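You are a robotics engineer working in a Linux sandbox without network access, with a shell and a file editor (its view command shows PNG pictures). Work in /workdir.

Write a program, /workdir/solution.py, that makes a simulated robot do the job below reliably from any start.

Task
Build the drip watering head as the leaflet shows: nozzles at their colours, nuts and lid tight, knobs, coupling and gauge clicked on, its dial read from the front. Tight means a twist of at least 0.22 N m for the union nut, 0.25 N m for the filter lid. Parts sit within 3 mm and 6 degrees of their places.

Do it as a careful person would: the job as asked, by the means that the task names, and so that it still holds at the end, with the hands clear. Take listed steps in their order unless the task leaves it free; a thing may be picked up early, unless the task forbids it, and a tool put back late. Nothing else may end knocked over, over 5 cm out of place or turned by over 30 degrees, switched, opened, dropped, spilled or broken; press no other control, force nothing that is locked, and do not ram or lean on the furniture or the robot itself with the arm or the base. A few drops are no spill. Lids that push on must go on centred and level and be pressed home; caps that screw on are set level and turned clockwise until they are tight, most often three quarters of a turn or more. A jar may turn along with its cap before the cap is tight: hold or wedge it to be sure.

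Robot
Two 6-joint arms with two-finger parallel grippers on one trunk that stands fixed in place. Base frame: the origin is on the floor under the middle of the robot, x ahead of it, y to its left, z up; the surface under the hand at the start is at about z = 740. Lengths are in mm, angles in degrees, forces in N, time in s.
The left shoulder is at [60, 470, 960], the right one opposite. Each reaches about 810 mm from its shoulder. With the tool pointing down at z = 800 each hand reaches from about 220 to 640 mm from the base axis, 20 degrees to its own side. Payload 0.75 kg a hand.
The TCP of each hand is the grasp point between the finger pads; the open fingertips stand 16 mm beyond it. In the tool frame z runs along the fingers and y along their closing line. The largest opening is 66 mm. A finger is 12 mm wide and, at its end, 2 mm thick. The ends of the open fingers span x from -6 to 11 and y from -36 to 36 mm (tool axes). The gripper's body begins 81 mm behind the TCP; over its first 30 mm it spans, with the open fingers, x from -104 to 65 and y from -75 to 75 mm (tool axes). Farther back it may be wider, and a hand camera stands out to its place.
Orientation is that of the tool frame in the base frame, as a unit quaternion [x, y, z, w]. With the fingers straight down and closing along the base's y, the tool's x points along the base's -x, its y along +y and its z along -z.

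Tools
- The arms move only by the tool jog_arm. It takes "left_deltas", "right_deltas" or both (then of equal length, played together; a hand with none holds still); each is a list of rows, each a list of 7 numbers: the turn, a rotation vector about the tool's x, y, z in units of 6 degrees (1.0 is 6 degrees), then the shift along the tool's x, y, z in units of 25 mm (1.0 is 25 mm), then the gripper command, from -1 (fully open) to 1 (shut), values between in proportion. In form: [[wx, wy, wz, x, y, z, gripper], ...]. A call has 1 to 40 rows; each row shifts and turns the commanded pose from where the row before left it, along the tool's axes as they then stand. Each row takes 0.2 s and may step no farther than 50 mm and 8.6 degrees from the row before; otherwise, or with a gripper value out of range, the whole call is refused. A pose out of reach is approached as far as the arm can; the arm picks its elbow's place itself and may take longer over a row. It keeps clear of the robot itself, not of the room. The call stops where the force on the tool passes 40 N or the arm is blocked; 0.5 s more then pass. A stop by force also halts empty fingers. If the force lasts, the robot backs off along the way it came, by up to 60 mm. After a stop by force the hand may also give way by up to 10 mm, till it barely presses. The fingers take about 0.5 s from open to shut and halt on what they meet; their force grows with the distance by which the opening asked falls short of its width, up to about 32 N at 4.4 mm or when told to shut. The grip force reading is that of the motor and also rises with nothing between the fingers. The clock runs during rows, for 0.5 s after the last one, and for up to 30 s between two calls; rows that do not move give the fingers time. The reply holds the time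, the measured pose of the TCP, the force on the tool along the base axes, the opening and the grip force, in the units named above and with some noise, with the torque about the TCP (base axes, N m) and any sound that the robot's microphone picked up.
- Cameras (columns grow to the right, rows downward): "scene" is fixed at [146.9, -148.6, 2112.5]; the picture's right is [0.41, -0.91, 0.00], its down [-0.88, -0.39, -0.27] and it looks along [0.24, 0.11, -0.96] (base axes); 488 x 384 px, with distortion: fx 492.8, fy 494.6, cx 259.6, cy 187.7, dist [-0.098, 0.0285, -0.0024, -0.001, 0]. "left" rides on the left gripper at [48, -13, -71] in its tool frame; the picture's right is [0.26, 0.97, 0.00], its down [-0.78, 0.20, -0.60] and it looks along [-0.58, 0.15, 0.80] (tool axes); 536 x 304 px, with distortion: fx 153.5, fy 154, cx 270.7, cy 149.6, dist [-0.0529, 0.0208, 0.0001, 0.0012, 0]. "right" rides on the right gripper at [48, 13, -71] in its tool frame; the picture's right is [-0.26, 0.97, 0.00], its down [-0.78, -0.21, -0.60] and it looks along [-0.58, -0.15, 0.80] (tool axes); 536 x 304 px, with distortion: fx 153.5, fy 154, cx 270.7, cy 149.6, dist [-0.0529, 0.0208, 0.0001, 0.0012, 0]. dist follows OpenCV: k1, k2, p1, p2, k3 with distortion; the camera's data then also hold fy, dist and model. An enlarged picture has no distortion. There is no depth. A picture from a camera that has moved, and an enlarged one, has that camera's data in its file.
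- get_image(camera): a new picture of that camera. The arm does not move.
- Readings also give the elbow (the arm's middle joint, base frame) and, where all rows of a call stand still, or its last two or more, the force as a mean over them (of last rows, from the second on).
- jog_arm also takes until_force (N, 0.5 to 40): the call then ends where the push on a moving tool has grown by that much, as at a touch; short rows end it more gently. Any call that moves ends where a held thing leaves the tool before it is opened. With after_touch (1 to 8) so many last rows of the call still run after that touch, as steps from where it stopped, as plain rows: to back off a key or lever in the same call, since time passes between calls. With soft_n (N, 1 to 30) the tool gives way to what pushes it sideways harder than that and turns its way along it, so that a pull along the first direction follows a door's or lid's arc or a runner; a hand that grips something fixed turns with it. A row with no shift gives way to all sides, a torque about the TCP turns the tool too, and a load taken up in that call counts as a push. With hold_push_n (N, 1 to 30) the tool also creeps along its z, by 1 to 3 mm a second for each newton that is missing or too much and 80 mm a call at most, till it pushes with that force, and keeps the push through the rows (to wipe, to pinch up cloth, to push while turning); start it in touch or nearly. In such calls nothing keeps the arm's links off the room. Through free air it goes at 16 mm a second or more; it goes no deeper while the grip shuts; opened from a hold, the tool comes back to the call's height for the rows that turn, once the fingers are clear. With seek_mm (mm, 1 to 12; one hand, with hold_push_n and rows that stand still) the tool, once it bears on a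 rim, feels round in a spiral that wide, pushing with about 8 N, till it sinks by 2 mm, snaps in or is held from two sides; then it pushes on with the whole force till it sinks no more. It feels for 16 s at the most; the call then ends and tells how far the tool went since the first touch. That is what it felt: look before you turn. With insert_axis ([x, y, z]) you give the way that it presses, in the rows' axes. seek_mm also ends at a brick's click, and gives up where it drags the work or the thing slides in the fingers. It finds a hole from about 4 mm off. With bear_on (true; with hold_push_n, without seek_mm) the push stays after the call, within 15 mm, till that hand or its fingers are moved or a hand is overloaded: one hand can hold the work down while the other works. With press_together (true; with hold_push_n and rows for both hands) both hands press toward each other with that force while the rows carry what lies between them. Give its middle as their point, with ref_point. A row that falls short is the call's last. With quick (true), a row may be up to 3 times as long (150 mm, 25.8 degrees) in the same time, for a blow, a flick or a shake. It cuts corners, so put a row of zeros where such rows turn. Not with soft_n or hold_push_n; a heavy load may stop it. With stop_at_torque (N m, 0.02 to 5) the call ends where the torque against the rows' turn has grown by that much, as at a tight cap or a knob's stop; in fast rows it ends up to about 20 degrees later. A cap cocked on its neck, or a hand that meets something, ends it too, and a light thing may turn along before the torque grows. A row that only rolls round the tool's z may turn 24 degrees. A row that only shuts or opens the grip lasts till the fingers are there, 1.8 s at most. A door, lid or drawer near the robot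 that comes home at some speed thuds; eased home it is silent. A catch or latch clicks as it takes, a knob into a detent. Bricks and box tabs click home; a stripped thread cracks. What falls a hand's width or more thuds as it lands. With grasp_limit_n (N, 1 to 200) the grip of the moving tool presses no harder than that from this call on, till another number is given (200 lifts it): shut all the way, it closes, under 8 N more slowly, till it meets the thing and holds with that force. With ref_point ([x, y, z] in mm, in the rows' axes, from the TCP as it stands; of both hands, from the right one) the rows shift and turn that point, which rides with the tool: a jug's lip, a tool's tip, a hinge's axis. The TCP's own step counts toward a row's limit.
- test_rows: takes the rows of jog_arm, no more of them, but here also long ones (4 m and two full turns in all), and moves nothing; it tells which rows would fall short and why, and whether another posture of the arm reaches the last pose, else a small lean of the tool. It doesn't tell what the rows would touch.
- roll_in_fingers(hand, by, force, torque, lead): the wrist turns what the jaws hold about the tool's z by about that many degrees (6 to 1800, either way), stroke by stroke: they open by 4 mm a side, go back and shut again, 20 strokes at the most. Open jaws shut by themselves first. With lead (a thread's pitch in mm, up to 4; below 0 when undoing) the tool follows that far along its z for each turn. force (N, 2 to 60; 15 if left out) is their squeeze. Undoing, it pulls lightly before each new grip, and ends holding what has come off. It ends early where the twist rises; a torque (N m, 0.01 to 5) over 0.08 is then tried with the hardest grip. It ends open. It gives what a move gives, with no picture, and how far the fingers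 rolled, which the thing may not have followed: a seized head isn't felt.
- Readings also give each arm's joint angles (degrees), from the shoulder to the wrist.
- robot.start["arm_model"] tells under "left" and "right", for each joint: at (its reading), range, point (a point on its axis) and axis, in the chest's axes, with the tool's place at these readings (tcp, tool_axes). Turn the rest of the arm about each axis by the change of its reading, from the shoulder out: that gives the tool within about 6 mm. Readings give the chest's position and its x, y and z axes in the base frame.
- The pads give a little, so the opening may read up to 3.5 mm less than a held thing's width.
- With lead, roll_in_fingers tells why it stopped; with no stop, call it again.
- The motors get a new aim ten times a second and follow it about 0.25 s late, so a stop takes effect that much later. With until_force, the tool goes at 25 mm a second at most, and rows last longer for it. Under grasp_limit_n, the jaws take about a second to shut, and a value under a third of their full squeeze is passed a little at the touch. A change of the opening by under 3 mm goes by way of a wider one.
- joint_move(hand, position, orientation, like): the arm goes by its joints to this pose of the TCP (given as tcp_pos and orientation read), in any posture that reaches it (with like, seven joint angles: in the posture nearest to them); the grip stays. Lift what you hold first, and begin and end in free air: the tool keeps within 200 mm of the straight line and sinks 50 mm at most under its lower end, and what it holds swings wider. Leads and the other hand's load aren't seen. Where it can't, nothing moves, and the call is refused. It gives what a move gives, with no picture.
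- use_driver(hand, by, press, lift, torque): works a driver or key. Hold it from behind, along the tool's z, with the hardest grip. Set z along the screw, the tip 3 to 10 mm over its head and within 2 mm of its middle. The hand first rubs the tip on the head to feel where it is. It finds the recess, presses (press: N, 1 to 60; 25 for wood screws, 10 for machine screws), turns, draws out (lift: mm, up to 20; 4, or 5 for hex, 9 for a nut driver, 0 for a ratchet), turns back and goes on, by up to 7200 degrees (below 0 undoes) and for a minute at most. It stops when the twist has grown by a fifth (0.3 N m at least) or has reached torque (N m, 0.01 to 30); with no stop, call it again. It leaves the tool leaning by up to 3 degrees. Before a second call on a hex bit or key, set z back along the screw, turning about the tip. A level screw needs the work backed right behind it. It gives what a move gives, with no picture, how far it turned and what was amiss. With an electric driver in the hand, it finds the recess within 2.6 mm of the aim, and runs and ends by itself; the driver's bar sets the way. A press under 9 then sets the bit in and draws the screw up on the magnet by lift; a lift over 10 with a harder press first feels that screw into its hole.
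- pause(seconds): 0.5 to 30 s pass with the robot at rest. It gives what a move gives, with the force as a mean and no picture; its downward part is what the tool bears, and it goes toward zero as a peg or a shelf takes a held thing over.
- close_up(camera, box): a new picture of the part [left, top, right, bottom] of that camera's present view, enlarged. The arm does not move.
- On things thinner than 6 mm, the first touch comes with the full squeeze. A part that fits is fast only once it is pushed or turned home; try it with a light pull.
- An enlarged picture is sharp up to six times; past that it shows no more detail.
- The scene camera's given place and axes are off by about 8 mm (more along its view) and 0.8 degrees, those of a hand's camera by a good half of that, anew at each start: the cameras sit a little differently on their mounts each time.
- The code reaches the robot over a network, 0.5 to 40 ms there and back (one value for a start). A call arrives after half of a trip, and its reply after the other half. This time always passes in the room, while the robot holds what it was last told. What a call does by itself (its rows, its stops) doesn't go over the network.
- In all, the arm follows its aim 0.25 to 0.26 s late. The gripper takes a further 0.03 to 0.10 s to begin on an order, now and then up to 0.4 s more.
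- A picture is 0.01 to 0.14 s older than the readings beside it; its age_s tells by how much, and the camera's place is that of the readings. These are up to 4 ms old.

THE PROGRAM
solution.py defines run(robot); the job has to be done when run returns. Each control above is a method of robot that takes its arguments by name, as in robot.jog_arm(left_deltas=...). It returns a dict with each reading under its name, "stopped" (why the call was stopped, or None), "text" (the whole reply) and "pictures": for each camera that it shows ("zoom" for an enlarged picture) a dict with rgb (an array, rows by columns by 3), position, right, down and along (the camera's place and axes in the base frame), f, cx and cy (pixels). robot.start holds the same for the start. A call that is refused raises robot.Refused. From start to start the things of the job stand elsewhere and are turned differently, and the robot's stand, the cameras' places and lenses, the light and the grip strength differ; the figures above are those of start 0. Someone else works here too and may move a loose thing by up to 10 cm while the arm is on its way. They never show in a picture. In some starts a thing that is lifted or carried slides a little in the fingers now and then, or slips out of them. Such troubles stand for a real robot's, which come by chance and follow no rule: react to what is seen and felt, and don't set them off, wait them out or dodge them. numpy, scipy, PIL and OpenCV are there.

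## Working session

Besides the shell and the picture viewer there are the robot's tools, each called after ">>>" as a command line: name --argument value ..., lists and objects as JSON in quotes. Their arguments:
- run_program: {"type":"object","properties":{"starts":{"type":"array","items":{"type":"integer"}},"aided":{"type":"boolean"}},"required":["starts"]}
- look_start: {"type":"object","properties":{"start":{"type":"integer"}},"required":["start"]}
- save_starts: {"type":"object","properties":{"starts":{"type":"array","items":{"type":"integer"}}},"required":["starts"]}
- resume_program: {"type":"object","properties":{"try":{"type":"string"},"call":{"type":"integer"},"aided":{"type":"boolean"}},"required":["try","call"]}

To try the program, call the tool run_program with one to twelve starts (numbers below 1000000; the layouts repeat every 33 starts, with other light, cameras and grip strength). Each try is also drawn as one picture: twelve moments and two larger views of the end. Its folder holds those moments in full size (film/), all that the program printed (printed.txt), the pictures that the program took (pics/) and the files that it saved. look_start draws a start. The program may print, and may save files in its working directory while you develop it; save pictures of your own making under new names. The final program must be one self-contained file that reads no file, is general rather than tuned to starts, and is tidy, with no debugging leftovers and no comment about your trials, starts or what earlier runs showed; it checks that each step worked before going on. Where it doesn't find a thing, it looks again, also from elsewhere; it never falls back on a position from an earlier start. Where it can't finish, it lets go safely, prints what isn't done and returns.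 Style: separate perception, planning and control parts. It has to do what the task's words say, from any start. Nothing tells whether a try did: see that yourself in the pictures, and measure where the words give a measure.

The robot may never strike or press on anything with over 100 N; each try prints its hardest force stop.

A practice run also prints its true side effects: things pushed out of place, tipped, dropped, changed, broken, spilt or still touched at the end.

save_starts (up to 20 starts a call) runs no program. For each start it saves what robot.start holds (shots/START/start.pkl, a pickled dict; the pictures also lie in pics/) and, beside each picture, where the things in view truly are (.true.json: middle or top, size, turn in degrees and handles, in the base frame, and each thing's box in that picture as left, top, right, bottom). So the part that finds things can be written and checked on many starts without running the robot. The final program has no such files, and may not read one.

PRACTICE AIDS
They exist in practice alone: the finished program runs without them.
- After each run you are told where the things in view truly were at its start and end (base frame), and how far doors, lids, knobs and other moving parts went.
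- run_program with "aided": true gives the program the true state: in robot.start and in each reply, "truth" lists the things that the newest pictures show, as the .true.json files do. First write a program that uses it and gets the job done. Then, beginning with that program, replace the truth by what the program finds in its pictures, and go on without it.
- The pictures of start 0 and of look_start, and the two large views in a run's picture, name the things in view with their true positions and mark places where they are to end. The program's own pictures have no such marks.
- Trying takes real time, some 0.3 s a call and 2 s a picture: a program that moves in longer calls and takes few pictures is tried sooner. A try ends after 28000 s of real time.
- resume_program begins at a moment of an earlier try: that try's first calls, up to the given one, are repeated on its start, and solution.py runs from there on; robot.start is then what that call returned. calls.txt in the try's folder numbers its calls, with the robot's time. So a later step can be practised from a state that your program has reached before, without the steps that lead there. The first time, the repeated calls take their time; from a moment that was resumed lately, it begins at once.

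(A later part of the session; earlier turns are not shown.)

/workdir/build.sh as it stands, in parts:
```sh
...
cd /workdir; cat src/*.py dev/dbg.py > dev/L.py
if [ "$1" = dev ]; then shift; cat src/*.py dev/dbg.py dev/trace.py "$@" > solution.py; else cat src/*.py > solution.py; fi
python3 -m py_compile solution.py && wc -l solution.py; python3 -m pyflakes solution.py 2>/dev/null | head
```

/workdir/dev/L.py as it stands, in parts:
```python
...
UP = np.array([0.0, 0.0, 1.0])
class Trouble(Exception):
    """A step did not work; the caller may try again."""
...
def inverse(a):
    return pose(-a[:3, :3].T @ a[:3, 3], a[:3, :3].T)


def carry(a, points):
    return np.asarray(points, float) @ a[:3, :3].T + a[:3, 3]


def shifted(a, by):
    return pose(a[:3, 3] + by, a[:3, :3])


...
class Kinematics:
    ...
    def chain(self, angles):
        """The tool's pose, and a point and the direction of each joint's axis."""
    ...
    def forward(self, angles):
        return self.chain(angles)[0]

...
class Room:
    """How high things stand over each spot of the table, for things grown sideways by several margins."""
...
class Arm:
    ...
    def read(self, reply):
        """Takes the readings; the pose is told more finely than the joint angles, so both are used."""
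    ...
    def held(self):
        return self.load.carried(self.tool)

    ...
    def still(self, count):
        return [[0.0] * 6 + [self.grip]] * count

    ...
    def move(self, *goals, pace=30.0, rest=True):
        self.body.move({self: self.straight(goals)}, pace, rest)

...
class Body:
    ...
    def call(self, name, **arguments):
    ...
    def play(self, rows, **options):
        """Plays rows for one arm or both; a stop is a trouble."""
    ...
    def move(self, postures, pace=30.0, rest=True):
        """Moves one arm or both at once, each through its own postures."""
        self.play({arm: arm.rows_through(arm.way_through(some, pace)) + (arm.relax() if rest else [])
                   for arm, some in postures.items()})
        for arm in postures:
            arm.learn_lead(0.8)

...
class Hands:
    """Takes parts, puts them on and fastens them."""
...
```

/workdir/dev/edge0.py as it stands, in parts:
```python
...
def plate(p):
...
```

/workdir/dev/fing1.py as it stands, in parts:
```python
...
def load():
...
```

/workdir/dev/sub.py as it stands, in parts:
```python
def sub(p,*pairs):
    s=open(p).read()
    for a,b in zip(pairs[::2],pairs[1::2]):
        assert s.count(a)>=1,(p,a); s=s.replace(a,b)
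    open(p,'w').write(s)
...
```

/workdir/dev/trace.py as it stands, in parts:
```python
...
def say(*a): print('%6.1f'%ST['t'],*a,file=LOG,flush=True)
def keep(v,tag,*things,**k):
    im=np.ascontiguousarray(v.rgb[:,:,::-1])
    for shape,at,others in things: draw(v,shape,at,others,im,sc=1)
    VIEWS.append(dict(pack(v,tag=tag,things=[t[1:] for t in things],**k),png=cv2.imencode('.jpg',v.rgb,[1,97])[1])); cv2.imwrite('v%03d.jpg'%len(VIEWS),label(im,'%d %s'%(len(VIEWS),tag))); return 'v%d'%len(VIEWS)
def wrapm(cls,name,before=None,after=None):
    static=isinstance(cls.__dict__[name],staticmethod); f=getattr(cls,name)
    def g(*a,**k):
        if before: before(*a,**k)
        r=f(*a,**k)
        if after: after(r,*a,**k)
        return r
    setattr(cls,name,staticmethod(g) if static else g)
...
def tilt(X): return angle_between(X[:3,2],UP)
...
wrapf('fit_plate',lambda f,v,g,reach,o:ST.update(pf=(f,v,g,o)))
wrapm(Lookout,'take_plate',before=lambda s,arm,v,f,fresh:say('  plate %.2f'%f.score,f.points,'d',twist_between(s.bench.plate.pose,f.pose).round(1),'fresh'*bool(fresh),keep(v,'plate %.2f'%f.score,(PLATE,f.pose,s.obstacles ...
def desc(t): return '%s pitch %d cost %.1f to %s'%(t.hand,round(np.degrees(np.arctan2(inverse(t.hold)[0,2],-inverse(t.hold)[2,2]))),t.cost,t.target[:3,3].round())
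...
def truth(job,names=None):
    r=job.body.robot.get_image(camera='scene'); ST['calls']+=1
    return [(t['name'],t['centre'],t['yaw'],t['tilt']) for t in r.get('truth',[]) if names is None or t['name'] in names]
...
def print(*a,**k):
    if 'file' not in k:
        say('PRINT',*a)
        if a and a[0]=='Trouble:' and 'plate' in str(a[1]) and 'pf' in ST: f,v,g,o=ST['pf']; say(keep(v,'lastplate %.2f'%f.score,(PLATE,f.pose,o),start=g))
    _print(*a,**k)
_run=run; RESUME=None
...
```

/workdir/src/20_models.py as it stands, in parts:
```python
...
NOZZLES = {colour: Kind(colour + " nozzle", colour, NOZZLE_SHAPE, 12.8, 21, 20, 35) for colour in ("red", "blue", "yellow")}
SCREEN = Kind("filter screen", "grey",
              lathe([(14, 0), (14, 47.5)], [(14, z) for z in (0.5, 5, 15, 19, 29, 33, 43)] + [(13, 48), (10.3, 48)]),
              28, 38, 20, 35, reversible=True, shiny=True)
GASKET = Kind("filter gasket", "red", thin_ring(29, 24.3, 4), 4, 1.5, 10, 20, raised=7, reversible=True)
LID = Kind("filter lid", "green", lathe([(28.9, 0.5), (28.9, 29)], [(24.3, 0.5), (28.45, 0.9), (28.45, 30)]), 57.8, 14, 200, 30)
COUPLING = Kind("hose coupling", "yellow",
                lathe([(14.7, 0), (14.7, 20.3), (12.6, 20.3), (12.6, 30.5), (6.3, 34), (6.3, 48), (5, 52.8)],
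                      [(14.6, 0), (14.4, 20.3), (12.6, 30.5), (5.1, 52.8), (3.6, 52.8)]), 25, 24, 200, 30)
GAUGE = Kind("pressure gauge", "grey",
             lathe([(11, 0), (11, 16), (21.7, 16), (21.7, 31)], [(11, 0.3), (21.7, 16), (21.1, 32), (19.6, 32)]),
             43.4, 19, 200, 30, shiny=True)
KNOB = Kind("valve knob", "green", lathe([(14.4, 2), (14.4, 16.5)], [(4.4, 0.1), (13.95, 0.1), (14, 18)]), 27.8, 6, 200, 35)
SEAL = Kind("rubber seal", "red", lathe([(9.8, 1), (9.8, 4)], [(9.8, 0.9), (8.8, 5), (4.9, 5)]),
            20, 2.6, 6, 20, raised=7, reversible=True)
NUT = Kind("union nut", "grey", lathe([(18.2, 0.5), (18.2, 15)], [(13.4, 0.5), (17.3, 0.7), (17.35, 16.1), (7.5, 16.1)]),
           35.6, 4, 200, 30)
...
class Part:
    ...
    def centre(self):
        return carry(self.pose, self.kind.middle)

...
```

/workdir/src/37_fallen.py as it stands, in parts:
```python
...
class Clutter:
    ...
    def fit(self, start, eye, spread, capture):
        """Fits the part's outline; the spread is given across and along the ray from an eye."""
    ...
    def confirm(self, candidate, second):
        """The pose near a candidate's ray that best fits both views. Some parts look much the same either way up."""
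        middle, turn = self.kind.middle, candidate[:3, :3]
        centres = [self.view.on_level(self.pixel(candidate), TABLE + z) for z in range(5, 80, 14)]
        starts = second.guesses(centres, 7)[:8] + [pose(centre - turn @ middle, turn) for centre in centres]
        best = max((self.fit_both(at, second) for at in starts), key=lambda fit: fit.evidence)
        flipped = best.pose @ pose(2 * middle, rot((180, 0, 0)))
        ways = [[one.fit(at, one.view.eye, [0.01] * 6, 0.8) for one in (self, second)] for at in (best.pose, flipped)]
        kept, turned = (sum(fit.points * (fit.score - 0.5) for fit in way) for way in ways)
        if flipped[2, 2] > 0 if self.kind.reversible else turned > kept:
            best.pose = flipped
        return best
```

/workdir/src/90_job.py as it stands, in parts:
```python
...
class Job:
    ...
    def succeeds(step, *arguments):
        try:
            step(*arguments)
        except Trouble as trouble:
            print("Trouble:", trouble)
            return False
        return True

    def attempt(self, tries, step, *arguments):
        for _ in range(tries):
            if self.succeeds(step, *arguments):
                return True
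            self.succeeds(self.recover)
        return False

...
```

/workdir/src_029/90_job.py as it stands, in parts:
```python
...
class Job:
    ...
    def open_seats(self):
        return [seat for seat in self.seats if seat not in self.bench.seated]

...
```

```bash
cd /workdir && cat > /tmp/e7.py <<'EOF'
exec(open('dev/sub.py').read())
sub('src/37_fallen.py',"fit.points * (fit.score - 0.5)","fit.points * (fit.score - 0.36)")
sub('src/90_job.py',"except Trouble as trouble:","except (Trouble, ValueError, LookupError, ArithmeticError, cv2.error) as trouble:")
sub('dev/trace.py',"        say('PRINT',*a)\n","        say('PRINT',*a)\n        if len(a)>1 and isinstance(a[1],Exception) and not isinstance(a[1],Trouble): say('BUG',traceback.format_exc())\n",
"wrapm(Lookout,'take_plate'","""wrapm(Clutter,'candidates',after=lambda r,s:say('  fallen?',s.kind.name,[x[:3,3].round().astype(int).tolist() for x in r],keep(s.view,'fallen?',*[(s.kind.shape,x,s.solids) for x in r[:2]])))
wrapm(Clutter,'confirm',after=lambda r,s,c,o:say('  FALLEN %.2f'%r.score,r.points,carry(r.pose,s.kind.middle).round(),'tilt %.0f'%tilt(r.pose),keep(o.view,'fallen %.2f'%r.score,(s.kind.shape,r.pose,s.solids),kind=s.kind.name)))
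wrapm(Lookout,'take_plate'""")
EOF
python3 /tmp/e7.py; cat > dev/ex22.py <<'EOF'

# ---------------- experiment: let parts fall on the way
_seed=int(os.getcwd().split('start')[-1]); _rng=np.random.default_rng(_seed)
_todo=[[SCREEN,GASKET,LID,COUPLING,GAUGE][_seed%5],[KNOB,SEAL][_seed%2],[NUT,list(NOZZLES.values())[_seed%3]][_seed//2%2]]
_insert=Hands.insert
def _dropping(s,arm,seat,target):
    if seat.kind in _todo:
        _todo.remove(seat.kind); goal=shifted(target,UP*30)@inverse(arm.load.pose); start=arm.tool; P=inverse(s.bench.plate.pose)
        way=s.body.way(arm,goal,Room(s.bench)); ps=[a for a in np.linspace(way[1],way[2],20) if (abs(carry(P,arm.chain.forward(a)[:3,3])[:2])>(175,155)).any()]
        k=_rng.integers(len(ps)) if ps else 0
        s.body.move({arm:way[:2]+ps[k:k+1]},22); say('DROPPING',seat.kind.name,arm.held.centre.round())
        arm.grip=1-min(66,arm.gap+10)/33; load,arm.load=arm.load,None; s.body.play({arm:arm.still(4)}); arm.grip=1.0; s.body.play({arm:arm.still(5)}); arm.load=load
        s.body.call('pause',seconds=2)
        say('TRUTH',[t for t in truth(s) if t[0]==seat.kind.name])
        raise Trouble('dropped')
    return _insert(s,arm,seat,target)
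Hands.insert=_dropping
def _build(self):
    failures=Counter()
    while self.bench.open_seats:
        seat=self.bench.open_seats[0]; failures[seat]+=not self.attempt(1,self.fill,seat)
        if failures[seat]>3: say('SKIP',seat.kind.name); self.bench.seats.remove(seat)
Job.build=_build
EOF
./build.sh dev dev/ex22.py
```

```text
2599 solution.py
```

>>> run_program --starts '[220,221,222,223,224,225,226,227,228,229]' --aided true

```text
start 220: the program ran to its end; ended at 1643 s after 1068 calls; force stops 0; side effects: none; picture: runs/034_start220/film.png
truly, at the start (base frame, mm): manifold plate middle [492.0, -47.0, 779.0], turned -168.0 degrees; rubber seal middle [440.0, 300.0, 757.0], turned -90.0 degrees; red nozzle middle [505.0, 230.0, 771.0], turned -90.0 degrees; rubber seal middle [440.0, 230.0, 757.0], turned -90.0 degrees; blue nozzle middle [505.0, 160.0, 771.0], turned -90.0 degrees; rubber seal middle [440.0, 160.0, 757.0], turned -90.0 degrees; yellow nozzle middle [505.0, 300.0, 771.0], turned -90.0 degrees; filter screen middle [327.0, -211.0, 764.0], turned -12.0 degrees; filter gasket middle [446.0, -348.0, 757.0], turned -89.0 degrees; union nut middle [575.0, 305.0, 756.0], turned -90.0 degrees; valve knob middle [643.0, 300.0, 758.0], turned -90.0 degrees; union nut middle [561.0, 239.0, 756.0], turned 44.0 degrees; valve knob middle [643.0, 230.0, 758.0], turned -90.0 degrees; union nut middle [575.0, 155.0, 756.0], turned -90.0 degrees; valve knob middle [643.0, 160.0, 758.0], turned -90.0 degrees; filter lid middle [534.0, -257.0, 763.0], turned -89.0 degrees
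truly, at the end (base frame, mm): manifold plate middle [339.0, -52.0, 779.0], turned -165.0 degrees; red nozzle middle [399.0, 25.0, 814.0], turned -103.0 degrees; blue nozzle middle [324.0, 5.0, 814.0], turned -120.0 degrees; rubber seal middle [400.0, 24.0, 788.0], turned -95.0 degrees; yellow nozzle middle [249.0, -16.0, 814.0], turned -138.0 degrees; filter screen middle [356.0, -115.0, 806.0], turned 36.0 degrees; filter gasket middle [356.0, -114.0, 804.0], turned -70.0 degrees; union nut middle [249.0, -16.0, 796.0], turned -151.0 degrees; valve knob middle [264.0, -74.0, 798.0], turned -150.0 degrees; union nut middle [324.0, 4.0, 796.0], turned 2.0 degrees; valve knob middle [340.0, -54.0, 798.0], turned -135.0 degrees; union nut middle [400.0, 24.0, 796.0], turned -174.0 degrees; valve knob middle [415.0, -34.0, 798.0], turned -121.0 degrees; filter lid middle [356.0, -116.0, 821.0], turned -80.0 degrees; hose coupling middle [432.0, -95.0, 812.0], turned -57.0 degrees; pressure gauge middle [281.0, -136.0, 802.0], turned -164.0 degrees
Trouble: dropped
Trouble: dropped
Trouble: dropped

start 221: the program ran to its end; ended at 1812 s after 1233 calls; force stops 3, the hardest at 40 N; side effects: none; picture: runs/034_start221/film.png
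truly, at the start (base frame, mm): manifold plate middle [525.0, 38.0, 779.0], turned -86.0 degrees; rubber seal middle [430.0, 392.0, 757.0], turned -88.0 degrees; red nozzle middle [497.0, 324.0, 771.0], turned -88.0 degrees; rubber seal middle [432.0, 322.0, 757.0], turned -88.0 degrees; blue nozzle middle [500.0, 254.0, 771.0], turned -88.0 degrees; rubber seal middle [435.0, 252.0, 757.0], turned -88.0 degrees; yellow nozzle middle [495.0, 394.0, 771.0], turned -88.0 degrees; filter screen middle [350.0, 122.0, 764.0], turned -8.0 degrees; filter gasket middle [455.0, -260.0, 757.0], turned -90.0 degrees; union nut middle [565.0, 402.0, 756.0], turned -88.0 degrees; valve knob middle [633.0, 399.0, 758.0], turned -88.0 degrees; union nut middle [583.0, 328.0, 756.0], turned 67.0 degrees; valve knob middle [635.0, 329.0, 758.0], turned -88.0 degrees; union nut middle [570.0, 252.0, 756.0], turned -88.0 degrees; valve knob middle [638.0, 259.0, 758.0], turned -88.0 degrees; filter lid middle [545.0, -170.0, 763.0], turned -90.0 degrees
truly, at the end (base frame, mm): manifold plate middle [316.0, 30.0, 779.0], turned -84.0 degrees; red nozzle middle [249.0, 102.0, 814.0], turned -142.0 degrees; blue nozzle middle [258.0, 23.0, 814.0], turned -127.0 degrees; rubber seal middle [250.0, 101.0, 788.0], turned 4.0 degrees; yellow nozzle middle [266.0, -53.0, 814.0], turned -145.0 degrees; filter screen middle [382.0, 37.0, 806.0], turned -19.0 degrees; filter gasket middle [381.0, 36.0, 804.0], turned -108.0 degrees; union nut middle [266.0, -54.0, 796.0], turned -159.0 degrees; valve knob middle [326.0, -47.0, 798.0], turned -157.0 degrees; union nut middle [258.0, 24.0, 796.0], turned 0.0 degrees; valve knob middle [318.0, 30.0, 798.0], turned -131.0 degrees; union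 nut middle [250.0, 101.0, 796.0], turned -168.0 degrees; valve knob middle [309.0, 108.0, 798.0], turned -126.0 degrees; filter lid middle [381.0, 37.0, 821.0], turned -86.0 degrees; hose coupling middle [373.0, 115.0, 812.0], turned -13.0 degrees; parts board middle [528.0, 326.0, 749.0], turned -88.0 degrees
Trouble: the fingers closed to 0 mm on the filter gasket
Trouble: dropped
Trouble: stopped in row 3 (right hand): the force on the tool passed its limit at 40 N (the readings are from after the stop); the commanded pose is now the measured one
Trouble: stopped in row 4 (right hand): the force on the tool passed its limit at 40 N (the readings are from after the stop); the commanded pose is now the measured one
Trouble: stopped in row 4 (right hand): the force on the tool passed its limit at 40 N (the readings are from after the stop); the commanded pose is now the measured one
Trouble: dropped
Trouble: dropped

start 222: the program ran to its end; ended at 1675 s after 1133 calls; force stops 0; side effects: none; picture: runs/034_start222/film.png
truly, at the start (base frame, mm): manifold plate middle [534.0, 49.0, 779.0], turned -87.0 degrees; rubber seal middle [440.0, 400.0, 757.0], turned -90.0 degrees; red nozzle middle [505.0, 330.0, 771.0], turned -90.0 degrees; rubber seal middle [440.0, 330.0, 757.0], turned -90.0 degrees; blue nozzle middle [505.0, 260.0, 771.0], turned -90.0 degrees; rubber seal middle [440.0, 260.0, 757.0], turned -90.0 degrees; yellow nozzle middle [505.0, 400.0, 771.0], turned -90.0 degrees; filter screen middle [336.0, 70.0, 764.0], turned -154.0 degrees; filter gasket middle [455.0, -260.0, 757.0], turned -90.0 degrees; union nut middle [575.0, 405.0, 756.0], turned -90.0 degrees; valve knob middle [643.0, 400.0, 758.0],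 turned -90.0 degrees; union nut middle [559.0, 347.0, 756.0], turned 180.0 degrees; valve knob middle [643.0, 330.0, 758.0], turned -90.0 degrees; union nut middle [562.0, 281.0, 756.0], turned -44.0 degrees; valve knob middle [625.0, 262.0, 758.0], turned -126.0 degrees; filter lid middle [545.0, -170.0, 763.0], turned -90.0 degrees
truly, at the end (base frame, mm): manifold plate middle [317.0, 33.0, 779.0], turned -84.0 degrees; rubber seal middle [267.0, -51.0, 788.0], turned -115.0 degrees; red nozzle middle [251.0, 105.0, 814.0], turned -144.0 degrees; blue nozzle middle [260.0, 27.0, 814.0], turned -127.0 degrees; rubber seal middle [251.0, 105.0, 788.0], turned -134.0 degrees; yellow nozzle middle [267.0, -50.0, 814.0], turned -147.0 degrees; filter screen middle [383.0, 39.0, 806.0], turned -148.0 degrees; filter gasket middle [383.0, 40.0, 804.0], turned -53.0 degrees; union nut middle [267.0, -50.0, 796.0], turned -155.0 degrees; valve knob middle [327.0, -44.0, 798.0], turned -159.0 degrees; union nut middle [259.0, 27.0, 796.0], turned 109.0 degrees; valve knob middle [319.0, 33.0, 798.0], turned -112.0 degrees; union nut middle [251.0, 105.0, 796.0], turned -109.0 degrees; valve knob middle [311.0, 111.0, 798.0], turned 11.0 degrees; filter lid middle [383.0, 40.0, 821.0], turned -81.0 degrees; hose coupling middle [375.0, 118.0, 812.0], turned -88.0 degrees
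Trouble: dropped
Trouble: the valve knob is not seen any more
Trouble: dropped
Trouble: dropped

start 223: the program ran to its end; ended at 1491 s after 1011 calls; force stops 0; side effects: none; picture: runs/034_start223/film.png
truly, at the start (base frame, mm): manifold plate middle [363.0, 45.0, 779.0], turned 98.0 degrees; rubber seal middle [440.0, 400.0, 757.0], turned -90.0 degrees; red nozzle middle [522.0, 347.0, 771.0], turned -162.0 degrees; rubber seal middle [440.0, 330.0, 757.0], turned -90.0 degrees; blue nozzle middle [521.0, 278.0, 771.0], turned 134.0 degrees; rubber seal middle [440.0, 260.0, 757.0], turned -90.0 degrees; yellow nozzle middle [505.0, 400.0, 771.0], turned -90.0 degrees; filter screen middle [643.0, -281.0, 772.0], turned 87.0 degrees; filter gasket middle [455.0, -260.0, 757.0], turned -90.0 degrees; union nut middle [591.0, 391.0, 756.0], turned 80.0 degrees; valve knob middle [643.0, 400.0, 758.0], turned -90.0 degrees; union nut middle [575.0, 330.0, 756.0], turned -90.0 degrees; valve knob middle [657.0, 332.0, 758.0], turned -40.0 degrees; union nut middle [575.0, 255.0, 756.0], turned -90.0 degrees; valve knob middle [643.0, 260.0, 758.0], turned -90.0 degrees; filter lid middle [545.0, -170.0, 763.0], turned -90.0 degrees
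truly, at the end (base frame, mm): manifold plate middle [325.0, 46.0, 779.0], turned 100.0 degrees; rubber seal middle [369.0, 133.0, 788.0], turned -123.0 degrees; blue nozzle middle [381.0, 55.0, 814.0], turned 111.0 degrees; rubber seal middle [396.0, -22.0, 788.0], turned -73.0 degrees; yellow nozzle middle [368.0, 132.0, 814.0], turned -125.0 degrees; filter gasket middle [261.0, 34.0, 804.0], turned -51.0 degrees; union nut middle [369.0, 132.0, 796.0], turned 37.0 degrees; valve knob middle [309.0, 122.0, 798.0], turned -140.0 degrees; union nut middle [382.0, 55.0, 796.0], turned -138.0 degrees; valve knob middle [323.0, 45.0, 798.0], turned -45.0 degrees; union nut middle [395.0, -21.0, 796.0], turned -155.0 degrees; valve knob middle [336.0, -32.0, 798.0], turned -140.0 degrees; filter lid middle [260.0, 34.0, 821.0], turned -57.0 degrees; hose coupling middle [273.0, -43.0, 812.0], turned 122.0 degrees; pressure gauge middle [246.0, 111.0, 802.0], turned 100.0 degrees; parts board middle [535.0, 330.0, 749.0], turned -90.0 degrees
Trouble: dropped
Trouble: dropped
Trouble: dropped

start 224: the program ran to its end; ended at 1853 s after 1222 calls; force stops 0; side effects: none; picture: runs/034_start224/film.png
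truly, at the start (base frame, mm): manifold plate middle [518.0, 43.0, 779.0], turned -87.0 degrees; rubber seal middle [440.0, 400.0, 757.0], turned -90.0 degrees; red nozzle middle [505.0, 330.0, 771.0], turned -90.0 degrees; rubber seal middle [440.0, 330.0, 757.0], turned -90.0 degrees; blue nozzle middle [505.0, 260.0, 771.0], turned -90.0 degrees; rubber seal middle [440.0, 260.0, 757.0], turned -90.0 degrees; yellow nozzle middle [505.0, 400.0, 771.0], turned -90.0 degrees; filter screen middle [342.0, -150.0, 764.0], turned -104.0 degrees; filter gasket middle [455.0, -260.0, 757.0], turned -90.0 degrees; union nut middle [577.0, 422.0, 756.0], turned 162.0 degrees; valve knob middle [643.0, 400.0, 758.0], turned -90.0 degrees; union nut middle [575.0, 330.0, 756.0], turned -90.0 degrees; valve knob middle [655.0, 331.0, 758.0], turned 57.0 degrees; union nut middle [592.0, 253.0, 756.0], turned 13.0 degrees; valve knob middle [643.0, 260.0, 758.0], turned -90.0 degrees; filter lid middle [545.0, -170.0, 763.0], turned -90.0 degrees
truly, at the end (base frame, mm): manifold plate middle [313.0, 31.0, 779.0], turned -84.0 degrees; rubber seal middle [263.0, -52.0, 788.0], turned -136.0 degrees; red nozzle middle [248.0, 103.0, 814.0], turned -146.0 degrees; rubber seal middle [256.0, 25.0, 788.0], turned -143.0 degrees; blue nozzle middle [256.0, 25.0, 814.0], turned -129.0 degrees; rubber seal middle [249.0, 103.0, 788.0], turned -134.0 degrees; yellow nozzle middle [263.0, -52.0, 814.0], turned -146.0 degrees; filter gasket middle [379.0, 37.0, 804.0], turned -93.0 degrees; union nut middle [263.0, -52.0, 796.0], turned 150.0 degrees; valve knob middle [323.0, -46.0, 798.0], turned -160.0 degrees; union nut middle [255.0, 25.0, 796.0], turned -158.0 degrees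; valve knob middle [315.0, 31.0, 798.0], turned 33.0 degrees; union nut middle [248.0, 103.0, 796.0], turned -18.0 degrees; valve knob middle [308.0, 109.0, 798.0], turned 6.0 degrees; filter lid middle [379.0, 37.0, 821.0], turned -89.0 degrees; hose coupling middle [371.0, 115.0, 812.0], turned -102.0 degrees
Trouble: the right hand cannot reach [373. 115. 840.]
Trouble: dropped
Trouble: dropped
Trouble: dropped

start 225: the program ran to its end; ended at 4118 s after 1950 calls; force stops 1, the hardest at 40 N; side effects: none; picture: runs/034_start225/film.png
truly, at the start (base frame, mm): manifold plate middle [542.0, 46.0, 779.0], turned -90.0 degrees; rubber seal middle [440.0, 400.0, 757.0], turned -90.0 degrees; red nozzle middle [505.0, 330.0, 771.0], turned -90.0 degrees; rubber seal middle [440.0, 330.0, 757.0], turned -90.0 degrees; blue nozzle middle [505.0, 260.0, 771.0], turned -90.0 degrees; rubber seal middle [440.0, 260.0, 757.0], turned -90.0 degrees; yellow nozzle middle [505.0, 400.0, 771.0], turned -90.0 degrees; filter screen middle [562.0, -333.0, 772.0], turned -53.0 degrees; filter gasket middle [440.0, -275.0, 757.0], turned -89.0 degrees; union nut middle [575.0, 405.0, 756.0], turned -90.0 degrees; valve knob middle [643.0, 400.0, 758.0], turned -90.0 degrees; union nut middle [575.0, 330.0, 756.0], turned -90.0 degrees; valve knob middle [643.0, 330.0, 758.0], turned -90.0 degrees; union nut middle [575.0, 255.0, 756.0], turned -90.0 degrees; valve knob middle [643.0, 260.0, 758.0], turned -90.0 degrees; filter lid middle [509.0, -166.0, 763.0], turned -154.0 degrees
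truly, at the end (base frame, mm): manifold plate middle [320.0, 41.0, 779.0], turned -91.0 degrees; rubber seal middle [261.0, -37.0, 788.0], turned -148.0 degrees; red nozzle middle [263.0, 120.0, 814.0], turned -136.0 degrees; rubber seal middle [262.0, 41.0, 788.0], turned -127.0 degrees; blue nozzle middle [262.0, 41.0, 814.0], turned -119.0 degrees; rubber seal middle [263.0, 120.0, 788.0], turned -116.0 degrees; yellow nozzle middle [261.0, -37.0, 814.0], turned -152.0 degrees; filter screen middle [385.0, 41.0, 806.0], turned 169.0 degrees; filter gasket middle [386.0, 40.0, 804.0], turned -145.0 degrees; union nut middle [261.0, -37.0, 796.0], turned 178.0 degrees; valve knob middle [321.0, -37.0, 798.0], turned -150.0 degrees; union nut middle [262.0, 41.0, 796.0], turned -148.0 degrees; valve knob middle [322.0, 41.0, 798.0], turned -135.0 degrees; union nut middle [263.0, 119.0, 797.0], turned 42.0 degrees; valve knob middle [323.0, 119.0, 798.0], turned -136.0 degrees; filter lid middle [386.0, 40.0, 821.0], turned -143.0 degrees
Trouble: dropped
Trouble: the filter screen is not seen between the fingers
Trouble: stopped in row 3 (right hand): the held thing left the tool; the commanded pose is now the measured one
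Trouble: the right hand cannot reach [383. 119. 842.]
Trouble: dropped
Trouble: dropped

start 226: the program ran to its end; ended at 1688 s after 1047 calls; force stops 0; side effects: none; picture: runs/034_start226/film.png
truly, at the start (base frame, mm): manifold plate middle [536.0, 96.0, 779.0], turned -97.0 degrees; rubber seal middle [440.0, 450.0, 757.0], turned -90.0 degrees; red nozzle middle [520.0, 361.0, 771.0], turned 113.0 degrees; rubber seal middle [440.0, 380.0, 757.0], turned -90.0 degrees; blue nozzle middle [505.0, 310.0, 771.0], turned -90.0 degrees; rubber seal middle [440.0, 310.0, 757.0], turned -90.0 degrees; yellow nozzle middle [505.0, 450.0, 771.0], turned -90.0 degrees; filter screen middle [379.0, -7.0, 764.0], turned -122.0 degrees; filter gasket middle [455.0, -210.0, 757.0], turned -90.0 degrees; union nut middle [570.0, 438.0, 756.0], turned 60.0 degrees; valve knob middle [631.0, 441.0, 758.0], turned -173.0 degrees; union nut middle [571.0, 367.0, 756.0], turned 147.0 degrees; valve knob middle [643.0, 380.0, 758.0], turned -90.0 degrees; union nut middle [575.0, 305.0, 756.0], turned -90.0 degrees; valve knob middle [643.0, 310.0, 758.0], turned -90.0 degrees; filter lid middle [545.0, -120.0, 763.0], turned -90.0 degrees
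truly, at the end (base frame, mm): manifold plate middle [324.0, 93.0, 779.0], turned -97.0 degrees; red nozzle middle [275.0, 178.0, 814.0], turned 74.0 degrees; blue nozzle middle [267.0, 100.0, 814.0], turned -142.0 degrees; rubber seal middle [275.0, 178.0, 788.0], turned -124.0 degrees; yellow nozzle middle [258.0, 23.0, 814.0], turned -158.0 degrees; filter screen middle [390.0, 86.0, 806.0], turned -8.0 degrees; filter gasket middle [389.0, 85.0, 804.0], turned -96.0 degrees; union nut middle [258.0, 22.0, 796.0], turned -33.0 degrees; valve knob middle [631.0, 441.0, 758.0], turned -173.0 degrees; union nut middle [267.0, 100.0, 796.0], turned 81.0 degrees; valve knob middle [643.0, 380.0, 758.0], turned -90.0 degrees; union nut middle [276.0, 177.0, 796.0], turned -142.0 degrees; valve knob middle [546.0, 221.0, 750.0], turned -104.0 degrees; filter lid middle [390.0, 86.0, 821.0], turned -120.0 degrees; hose coupling middle [399.0, 163.0, 813.0], turned -47.0 degrees; pressure gauge middle [381.0, 8.0, 802.0], turned -95.0 degrees
Trouble: stopped in row 5 (right hand): the held thing left the tool; the commanded pose is now the measured one
Trouble: stopped in row 2 (left hand): the held thing left the tool; the commanded pose is now the measured one
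Trouble: dropped
Trouble: stopped in row 13 (left hand): the held thing left the tool; the commanded pose is now the measured one
Trouble: dropped
Trouble: no way to take the valve knob at [542. 216. 751.]
Trouble: no way to take the valve knob at [542. 216. 751.]
Trouble: no way to take the valve knob at [542. 216. 751.]
Trouble: no way to take the valve knob at [542. 216. 751.]
Trouble: no way to take the valve knob at [542. 216. 751.]
Trouble: no way to take the valve knob at [542. 216. 751.]
Trouble: no way to take the valve knob at [542. 216. 751.]
Trouble: no way to take the valve knob at [542. 216. 751.]
Trouble: no way to take the valve knob at [542. 216. 751.]
Trouble: no way to take the valve knob at [542. 216. 751.]
Trouble: no way to take the valve knob at [542. 216. 751.]
Trouble: dropped

start 227: the program ran to its end; ended at 6963 s after 3739 calls; force stops 9, the hardest at 48 N; side effects: none; picture: runs/034_start227/film.png
truly, at the start (base frame, mm): manifold plate middle [400.0, -3.0, 779.0], turned -83.0 degrees; rubber seal middle [490.0, 350.0, 757.0], turned -90.0 degrees; red nozzle middle [555.0, 280.0, 771.0], turned -90.0 degrees; rubber seal middle [490.0, 280.0, 757.0], turned -90.0 degrees; blue nozzle middle [555.0, 210.0, 771.0], turned -90.0 degrees; rubber seal middle [490.0, 210.0, 757.0], turned -90.0 degrees; yellow nozzle middle [555.0, 350.0, 771.0], turned -90.0 degrees; filter screen middle [586.0, 37.0, 764.0], turned 50.0 degrees; filter gasket middle [505.0, -310.0, 757.0], turned -90.0 degrees; union nut middle [625.0, 355.0, 756.0], turned -90.0 degrees; valve knob middle [686.0, 369.0, 758.0], turned 11.0 degrees; union nut middle [625.0, 280.0, 756.0], turned -90.0 degrees; valve knob middle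 [704.0, 270.0, 758.0], turned 34.0 degrees; union nut middle [624.0, 222.0, 756.0], turned 78.0 degrees; valve knob middle [693.0, 210.0, 758.0], turned -90.0 degrees; filter lid middle [595.0, -220.0, 763.0], turned -90.0 degrees
truly, at the end (base frame, mm): manifold plate middle [342.0, 23.0, 779.0], turned -84.0 degrees; red nozzle middle [553.0, 272.0, 771.0], turned -93.0 degrees; rubber seal middle [379.0, 237.0, 742.0], turned -96.0 degrees; blue nozzle middle [555.0, 202.0, 771.0], turned -84.0 degrees; rubber seal middle [276.0, 94.0, 788.0], turned -115.0 degrees; yellow nozzle middle [554.0, 342.0, 771.0], turned -101.0 degrees; filter screen middle [300.0, 196.0, 764.0], turned 2.0 degrees; filter gasket middle [408.0, 31.0, 804.0], turned -52.0 degrees; union nut middle [623.0, 348.0, 756.0], turned -90.0 degrees; valve knob middle [684.0, 363.0, 758.0], turned 12.0 degrees; union nut middle [624.0, 274.0, 756.0], turned -90.0 degrees; valve knob middle [353.0, -55.0, 798.0], turned 10.0 degrees; union nut middle [256.0, 42.0, 764.0], turned -131.0 degrees; valve knob middle [344.0, 23.0, 798.0], turned 106.0 degrees; filter lid middle [309.0, -20.0, 771.0], turned 145.0 degrees; hose coupling middle [399.0, 107.0, 813.0], turned -81.0 degrees
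ed in row 1 (left hand): the force on the tool passed its limit at 40 N (the readings are from after the stop); the commanded pose is now the measured one
Trouble: the valve knob is not fast
Trouble: the valve knob is not fast
Trouble: the valve knob is not fast
Trouble: dropped
Trouble: stopped in row 2 (left hand): the force on the tool passed its limit at 40 N (the readings are from after the stop); the commanded pose is now the measured one
Trouble: stopped in row 3 (left hand): the force on the tool passed its limit at 48 N (the readings are from after the stop); the commanded pose is now the measured one
Trouble: stopped in row 3 (left hand): the force on the tool passed its limit at 40 N (the readings are from after the stop); the commanded pose is now the measured one
Trouble: no way to take the rubber seal at [376. 239. 740.]
Trouble: no way to take the rubber seal at [376. 239. 740.]
Trouble: no way to take the rubber seal at [376. 239. 740.]
Trouble: no way to take the rubber seal at [376. 239. 740.]
Trouble: no way to take the rubber seal at [376. 239. 740.]
Trouble: no way to take the rubber seal at [376. 239. 740.]
Trouble: the fingers closed to 18 mm on the red nozzle
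Trouble: the fingers closed to 18 mm on the red nozzle
Trouble: the fingers closed to 18 mm on the red nozzle
Trouble: the fingers closed to 18 mm on the red nozzle
Trouble: the fingers closed to 18 mm on the blue nozzle
Trouble: the fingers closed to 18 mm on the blue nozzle
Trouble: the fingers closed to 17 mm on the blue nozzle
Trouble: the fingers closed to 18 mm on the blue nozzle
Trouble: the fingers closed to 18 mm on the yellow nozzle
Trouble: the fingers closed to 18 mm on the yellow nozzle
Trouble: the fingers closed to 17 mm on the yellow nozzle
Trouble: the fingers closed to 18 mm on the yellow nozzle
Trouble: the fingers closed to 0 mm on the union nut
Trouble: the fingers closed to 31 mm on the union nut
Trouble: the union nut is not seen in its place
Trouble: no way to take the union nut at [254.  47. 768.]
Trouble: no way to take the union nut at [254.  47. 768.]
Trouble: no way to take the union nut at [254.  47. 768.]
Trouble: no way to take the union nut at [254.  47. 768.]
Trouble: no way to take the union nut at [254.  47. 768.]
Trouble: no way to take the union nut at [254.  47. 768.]
Trouble: no way to take the union nut at [254.  47. 768.]
Trouble: no way to take the union nut at [254.  47. 768.]
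Trouble: no way to take the union nut at [254.  47. 768.]

start 228: the program ran to its end; ended at 1675 s after 1138 calls; force stops 0; side effects: none; picture: runs/034_start228/film.png
truly, at the start (base frame, mm): manifold plate middle [556.0, 52.0, 779.0], turned -88.0 degrees; rubber seal middle [440.0, 400.0, 757.0], turned -90.0 degrees; red nozzle middle [505.0, 330.0, 771.0], turned -90.0 degrees; rubber seal middle [440.0, 330.0, 757.0], turned -90.0 degrees; blue nozzle middle [505.0, 260.0, 771.0], turned -90.0 degrees; rubber seal middle [440.0, 260.0, 757.0], turned -90.0 degrees; yellow nozzle middle [505.0, 400.0, 771.0], turned -90.0 degrees; filter screen middle [370.0, 40.0, 764.0], turned -36.0 degrees; filter gasket middle [455.0, -260.0, 757.0], turned -90.0 degrees; union nut middle [575.0, 405.0, 756.0], turned -90.0 degrees; valve knob middle [643.0, 400.0, 758.0], turned -90.0 degrees; union nut middle [575.0, 330.0, 756.0], turned -90.0 degrees; valve knob middle [643.0, 330.0, 758.0], turned -90.0 degrees; union nut middle [567.0, 276.0, 756.0], turned 94.0 degrees; valve knob middle [650.0, 278.0, 758.0], turned 26.0 degrees; filter lid middle [540.0, -152.0, 763.0], turned -13.0 degrees
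truly, at the end (base frame, mm): manifold plate middle [313.0, 47.0, 779.0], turned -88.0 degrees; rubber seal middle [258.0, -32.0, 788.0], turned -145.0 degrees; red nozzle middle [253.0, 124.0, 814.0], turned -135.0 degrees; rubber seal middle [255.0, 46.0, 788.0], turned -130.0 degrees; blue nozzle middle [255.0, 46.0, 814.0], turned -119.0 degrees; rubber seal middle [254.0, 124.0, 788.0], turned -128.0 degrees; yellow nozzle middle [258.0, -32.0, 814.0], turned -148.0 degrees; filter screen middle [379.0, 50.0, 806.0], turned -35.0 degrees; filter gasket middle [380.0, 48.0, 804.0], turned -75.0 degrees; union nut middle [258.0, -32.0, 796.0], turned -176.0 degrees; valve knob middle [318.0, -31.0, 798.0], turned -149.0 degrees; union nut middle [256.0, 46.0, 796.0], turned -147.0 degrees; valve knob middle [315.0, 47.0, 798.0], turned -131.0 degrees; union nut middle [253.0, 124.0, 796.0], turned 54.0 degrees; valve knob middle [313.0, 125.0, 798.0], turned -27.0 degrees; filter lid middle [379.0, 49.0, 821.0], turned -20.0 degrees
Trouble: dropped
Trouble: the valve knob is not seen any more
Trouble: dropped
Trouble: dropped

start 229: the program ran to its end; ended at 2278 s after 1313 calls; force stops 0; side effects: none; picture: runs/034_start229/film.png
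truly, at the start (base frame, mm): manifold plate middle [449.0, 47.0, 779.0], turned -95.0 degrees; rubber seal middle [440.0, 400.0, 757.0], turned -90.0 degrees; red nozzle middle [505.0, 330.0, 771.0], turned -90.0 degrees; rubber seal middle [440.0, 330.0, 757.0], turned -90.0 degrees; blue nozzle middle [505.0, 260.0, 771.0], turned -90.0 degrees; rubber seal middle [440.0, 260.0, 757.0], turned -90.0 degrees; yellow nozzle middle [505.0, 400.0, 771.0], turned -90.0 degrees; filter screen middle [423.0, -349.0, 772.0], turned 13.0 degrees; filter gasket middle [455.0, -260.0, 757.0], turned -90.0 degrees; union nut middle [589.0, 411.0, 756.0], turned 148.0 degrees; valve knob middle [643.0, 400.0, 758.0], turned -90.0 degrees; union nut middle [575.0, 330.0, 756.0], turned -90.0 degrees; valve knob middle [643.0, 330.0, 758.0], turned -90.0 degrees; union nut middle [568.0, 238.0, 756.0], turned -139.0 degrees; valve knob middle [661.0, 246.0, 758.0], turned 169.0 degrees; filter lid middle [545.0, -170.0, 763.0], turned -90.0 degrees
truly, at the end (base frame, mm): manifold plate middle [317.0, 38.0, 779.0], turned -95.0 degrees; red nozzle middle [266.0, 121.0, 814.0], turned -142.0 degrees; blue nozzle middle [259.0, 42.0, 814.0], turned -124.0 degrees; rubber seal middle [267.0, 121.0, 788.0], turned -122.0 degrees; yellow nozzle middle [252.0, -35.0, 814.0], turned -142.0 degrees; filter screen middle [382.0, 32.0, 806.0], turned 68.0 degrees; filter gasket middle [383.0, 32.0, 804.0], turned -94.0 degrees; union nut middle [252.0, -35.0, 796.0], turned 56.0 degrees; valve knob middle [312.0, -40.0, 798.0], turned -155.0 degrees; union nut middle [259.0, 43.0, 796.0], turned -156.0 degrees; valve knob middle [319.0, 37.0, 798.0], turned -126.0 degrees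; union nut middle [267.0, 121.0, 796.0], turned 168.0 degrees; valve knob middle [326.0, 115.0, 798.0], turned 108.0 degrees; filter lid middle [383.0, 31.0, 821.0], turned -73.0 degrees; hose coupling middle [390.0, 109.0, 813.0], turned -157.0 degrees; pressure gauge middle [375.0, -46.0, 802.0], turned -94.0 degrees
Trouble: dropped
Trouble: the valve knob is not seen any more
Trouble: dropped
Trouble: dropped
```

```bash
cd /workdir; grep -l BUG runs/034*/log.txt; F='=====\|PRINT\|DROPP\|TRUTH\|FALLEN\|   ! \|approach\|put_down'; grep "$F" runs/034_start226/log.txt | cut -c1-170 | head -48
```

```text
 122.2 ===== filter screen 0 call 69 real 128
 122.2  approach filter screen [371.  -8. 770.] right pitch 5 cost 0.1 to [ 335. -200.  740.]
 140.5  put_down
 188.5    ! jog_arm stopped in row 5 (right hand): the held thing left the tool; the commanded pose is now the measured one []
 193.7 PRINT Trouble: stopped in row 5 (right hand): the held thing left the tool; the commanded pose is now the measured one
 207.1 ===== filter screen 0 call 124 real 216
 243.2    ! jog_arm stopped in row 2 (left hand): the held thing left the tool; the commanded pose is now the measured one []
 248.3 PRINT Trouble: stopped in row 2 (left hand): the held thing left the tool; the commanded pose is now the measured one
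 264.4 ===== filter screen 0 call 161 real 278
 264.4  approach filter screen [ 335. -199.  763.] right pitch 25 cost 3.9 to [385.  83. 786.]
 310.4 ===== filter gasket 0 call 195 real 329
 310.4  approach filter gasket [ 450. -211.  754.] right pitch 20 cost 4.3 to [384.  83. 821.]
 345.5 DROPPING filter gasket [446. -56. 847.]
 347.1    ! jog_arm  ['heard: thud']
 351.5 TRUTH [('filter gasket', [454.0, -53.0, 750.0], -98.0, 16)]
 351.5 PRINT Trouble: dropped
 371.5 ===== filter gasket 0 call 238 real 388
 386.6   FALLEN 0.85 312 [446. -56. 751.] tilt 16 v66
 386.6  approach filter gasket [446. -56. 749.] right pitch 20 cost 3.5 to [384.  84. 821.]
 423.7 ===== filter lid 0 call 273 real 446
 423.7  approach filter lid [ 536. -121.  761.] right pitch 25 cost 2.7 to [384.  83. 819.]
 548.2    ! jog_arm stopped in row 26 (left hand): the torque grew by the amount asked; the commanded pose is now the measured one []
 553.9 ===== hose coupling -78 call 360 real 581
 553.9  approach hose coupling [ 538. -215.  774.] right pitch 0 cost 0.9 to [295. -80. 740.]
 583.5  put_down
 601.1  approach hose coupling [295. -80. 766.] left pitch 10 cost 0.8 to [395. 159. 789.]
 627.7    ! jog_arm stopped in row 13 (left hand): the held thing left the tool; the commanded pose is now the measured one ['heard: thud']
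 627.7 PRINT Trouble: stopped in row 13 (left hand): the held thing left the tool; the commanded pose is now the measured one
 634.5 ===== hose coupling -78 call 410 real 662
 653.2   FALLEN 0.76 281 [298. -72. 767.] tilt 2 v100
 653.2  approach hose coupling [298. -72. 767.] left pitch 10 cost 0.5 to [394. 159. 789.]
 709.8    ! jog_arm  ['heard: snap']
 714.4 ===== pressure gauge 78 call 461 real 777
 714.4  approach pressure gauge [ 625. -160.  762.] right pitch 30 cost 7.7 to [376.   4. 790.]
 722.5  approach pressure gauge [ 623. -164.  766.] right pitch 25 cost 2.9 to [376.   4. 790.]
 761.4    ! jog_arm  ['heard: snap']
 765.4 ===== valve knob -78.0 call 502 real 844
 765.4  approach valve knob [638. 309. 757.] left pitch 15 cost 0.9 to [330. 165. 791.]
 791.8 DROPPING valve knob [542. 217. 872.]
 793.3    ! jog_arm  ['heard: thud']
 797.5 TRUTH [('valve knob', [631.0, 441.0, 758.0], -173.0, 0), ('valve knob', [643.0, 380.0, 758.0], -90.0, 0), ('valve knob', [546.0, 221.0, 750.0], -104.0, 0)]
 797.5 PRINT Trouble: dropped
 805.3 ===== valve knob -78.0 call 529 real 892
 813.6   FALLEN 0.92 130 [542. 216. 749.] tilt 179 v126
 813.6  approach valve knob [542. 216. 749.] left pitch 140 cost 26.3 to [330. 312. 754.]
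 831.7 PRINT Trouble: no way to take the valve knob at [542. 216. 751.]
 852.6 ===== valve knob -78.0 call 543 real 955
 852.6 PRINT Trouble: no way to take the valve knob at [542. 216. 751.]
```

```bash
cd /workdir && F='=====\|PRINT\|DROPP\|TRUTH\|FALLEN\|   ! \|approach\|put_down\|drag\|READY'; grep "$F" runs/034_start227/log.txt | cut -c1-150 | sed 's/(the readings are.*//; s/np.float64//g' | head -75
```

```text
 115.0 READY Mark(x=(403.01171445445004), y=(-3.2372776024984278), z=740.0, yaw=(-83.5741810932464)) ['red', 'blue', 'ye
 115.0 ===== filter screen 0 call 63 real 118
 115.0  drag [-73.01  23.24   0.  ] Mark(x=(403.01171445445004), y=(-3.2372776024984278), z=740.0, yaw=(-83.574181093246
 152.7  dragged Mark(x=(333.5685284739011), y=(23.58900961340836), z=740.0, yaw=(-83.5963229265629))
 170.6  approach filter screen [583.  41. 768.] left pitch 30 cost 5.3 to [398.  29. 786.]
 179.5  approach filter screen [591.  34. 767.] left pitch 35 cost 6.9 to [398.  29. 786.]
 368.4 PRINT Trouble: the filter screen does not go on
 377.6  put_down
 396.6 ===== filter screen 0 call 290 real 438
 396.6  approach filter screen [379. 239. 759.] left pitch 5 cost 0.1 to [399.  30. 786.]
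 400.3  approach filter screen [386. 242. 757.] left pitch 5 cost 0.1 to [399.  30. 786.]
 573.0 PRINT Trouble: the filter screen does not go on
 582.0  put_down
 600.2 ===== filter screen 0 call 476 real 649
 600.2  approach filter screen [337. 199. 755.] left pitch 0 cost 0.1 to [397.  35. 786.]
 792.6 PRINT Trouble: the filter screen does not go on
 801.6  put_down
 822.4 ===== filter screen 0 call 673 real 943
 822.4  approach filter screen [296. 200. 757.] left pitch 0 cost 0.1 to [396.  35. 786.]
 989.1 PRINT Trouble: the filter screen does not go on
 998.1  put_down
1012.4 ===== filter gasket 0 call 847 real 1208
1012.4  approach filter gasket [ 509. -310.  757.] right pitch 15 cost 1.7 to [396.  36. 821.]
1062.0 ===== filter lid 0 call 890 real 1284
1062.0  approach filter lid [ 598. -216.  767.] right pitch 15 cost 1.0 to [397.  30. 819.]
1079.8 DROPPING filter lid [ 563. -155.  831.]
1085.7 TRUTH [('filter lid', [563.0, -159.0, 763.0], -86.0, 0)]
1085.7 PRINT Trouble: dropped
1103.7 ===== filter lid 0 call 917 real 1331
1120.2   FALLEN 0.93 210 [ 566. -153.  765.] tilt 0 v166
1120.2  approach filter lid [ 566. -153.  765.] right pitch 15 cost 0.9 to [396.  29. 819.]
1190.3    ! jog_arm stopped in row 2 (left hand): the torque grew by the amount asked; the commanded pose is now the measured one []
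1240.4    ! jog_arm stopped in row 12 (left hand): the torque grew by the amount asked; the commanded pose is now the measured one []
1249.0    ! jog_arm stopped in row 19 (left hand): the torque grew by the amount asked; the commanded pose is now the measured one []
1269.7    ! jog_arm stopped in row 13 (left hand): the torque grew by the amount asked; the commanded pose is now the measured one []
1279.6    ! jog_arm stopped in row 10 (left hand): the torque grew by the amount asked; the commanded pose is now the measured one []
1326.5 PRINT Trouble: the filter lid is not fast
1335.5 ===== filter lid 0 call 1067 real 1640
1361.8    ! jog_arm stopped in row 2 (left hand): the torque grew by the amount asked; the commanded pose is now the measured one []
1380.4    ! jog_arm stopped in row 9 (left hand): the force on the tool passed its limit at 40 N 
1381.5 PRINT Trouble: the fingers closed to 0 mm on the filter lid
1390.7 ===== filter lid 0 call 1105 real 1695
1401.5 PRINT Trouble: the filter lid is not seen in its place
1412.0 ===== hose coupling -78 call 1119 real 1717
1412.0  approach hose coupling [ 586. -296.  777.] right pitch 30 cost 5.9 to [402. 110. 789.]
1461.0 PRINT Trouble: the right hand cannot reach [401. 110. 846.]
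1475.0  put_down
1496.9 ===== hose coupling -78 call 1180 real 1820
1496.9  approach hose coupling [ 295. -160.  764.] right pitch 30 cost 6.9 to [401. 114. 789.]
1547.3    ! jog_arm stopped in row 3 (right hand): the force on the tool passed its limit at 40 N 
1573.4    ! jog_arm  ['heard: snap']
1577.7 ===== pressure gauge 78 call 1242 real 1915
1577.7  approach pressure gauge [ 696. -255.  767.] right pitch 30 cost 5.9 to [ 375. -240.  740.]
1586.5  approach pressure gauge [ 695. -253.  769.] right pitch 30 cost 4.7 to [417. -44. 790.]
1601.6    ! jog_arm stopped in row 9 (right hand): the held thing left the tool; the commanded pose is now the measured one []
1601.6 PRINT Trouble: stopped in row 9 (right hand): the held thing left the tool; the commanded pose is now the measured one
1615.6 ===== pressure gauge 78 call 1267 real 1948
1704.4   FALLEN 0.41 408 [383. -58. 767.] tilt 72 v249
1712.4   FALLEN 0.26 329 [371. -69. 776.] tilt 83 v250
1720.2   FALLEN 0.43 370 [402. -45. 776.] tilt 106 v251
1728.2   FALLEN 0.22 332 [401. -51. 774.] tilt 77 v252
2016.1   FALLEN 0.27 449 [435. -18. 791.] tilt 94 v321
2024.2   FALLEN 0.34 407 [425. -21. 791.] tilt 80 v322
2052.1   FALLEN 0.43 414 [413. -27. 790.] tilt 70 v327
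2060.3   FALLEN 0.53 476 [407. -29. 800.] tilt 63 v328
2068.2   FALLEN 0.36 436 [387. -62. 769.] tilt 73 v329
2076.4   FALLEN 0.28 346 [393. -63. 759.] tilt 75 v330
2100.5   FALLEN 0.51 428 [ 340. -106.  800.] tilt 68 v334
2109.0   FALLEN 0.23 365 [349. -88. 757.] tilt 66 v335
2136.3   FALLEN 0.31 280 [408. -11. 789.] tilt 111 v340
2144.4   FALLEN 0.41 531 [396. -14. 812.] tilt 60 v341
2153.1   FALLEN 0.33 247 [437. -16. 772.] tilt 116 v342
2161.4   FALLEN 0.43 254 [434.  -8. 779.] tilt 118 v343
2189.0   FALLEN 0.44 360 [320. -76. 762.] tilt 108 v348
2197.1   FALLEN 0.33 385 [325. -80. 789.] tilt 96 v349
```

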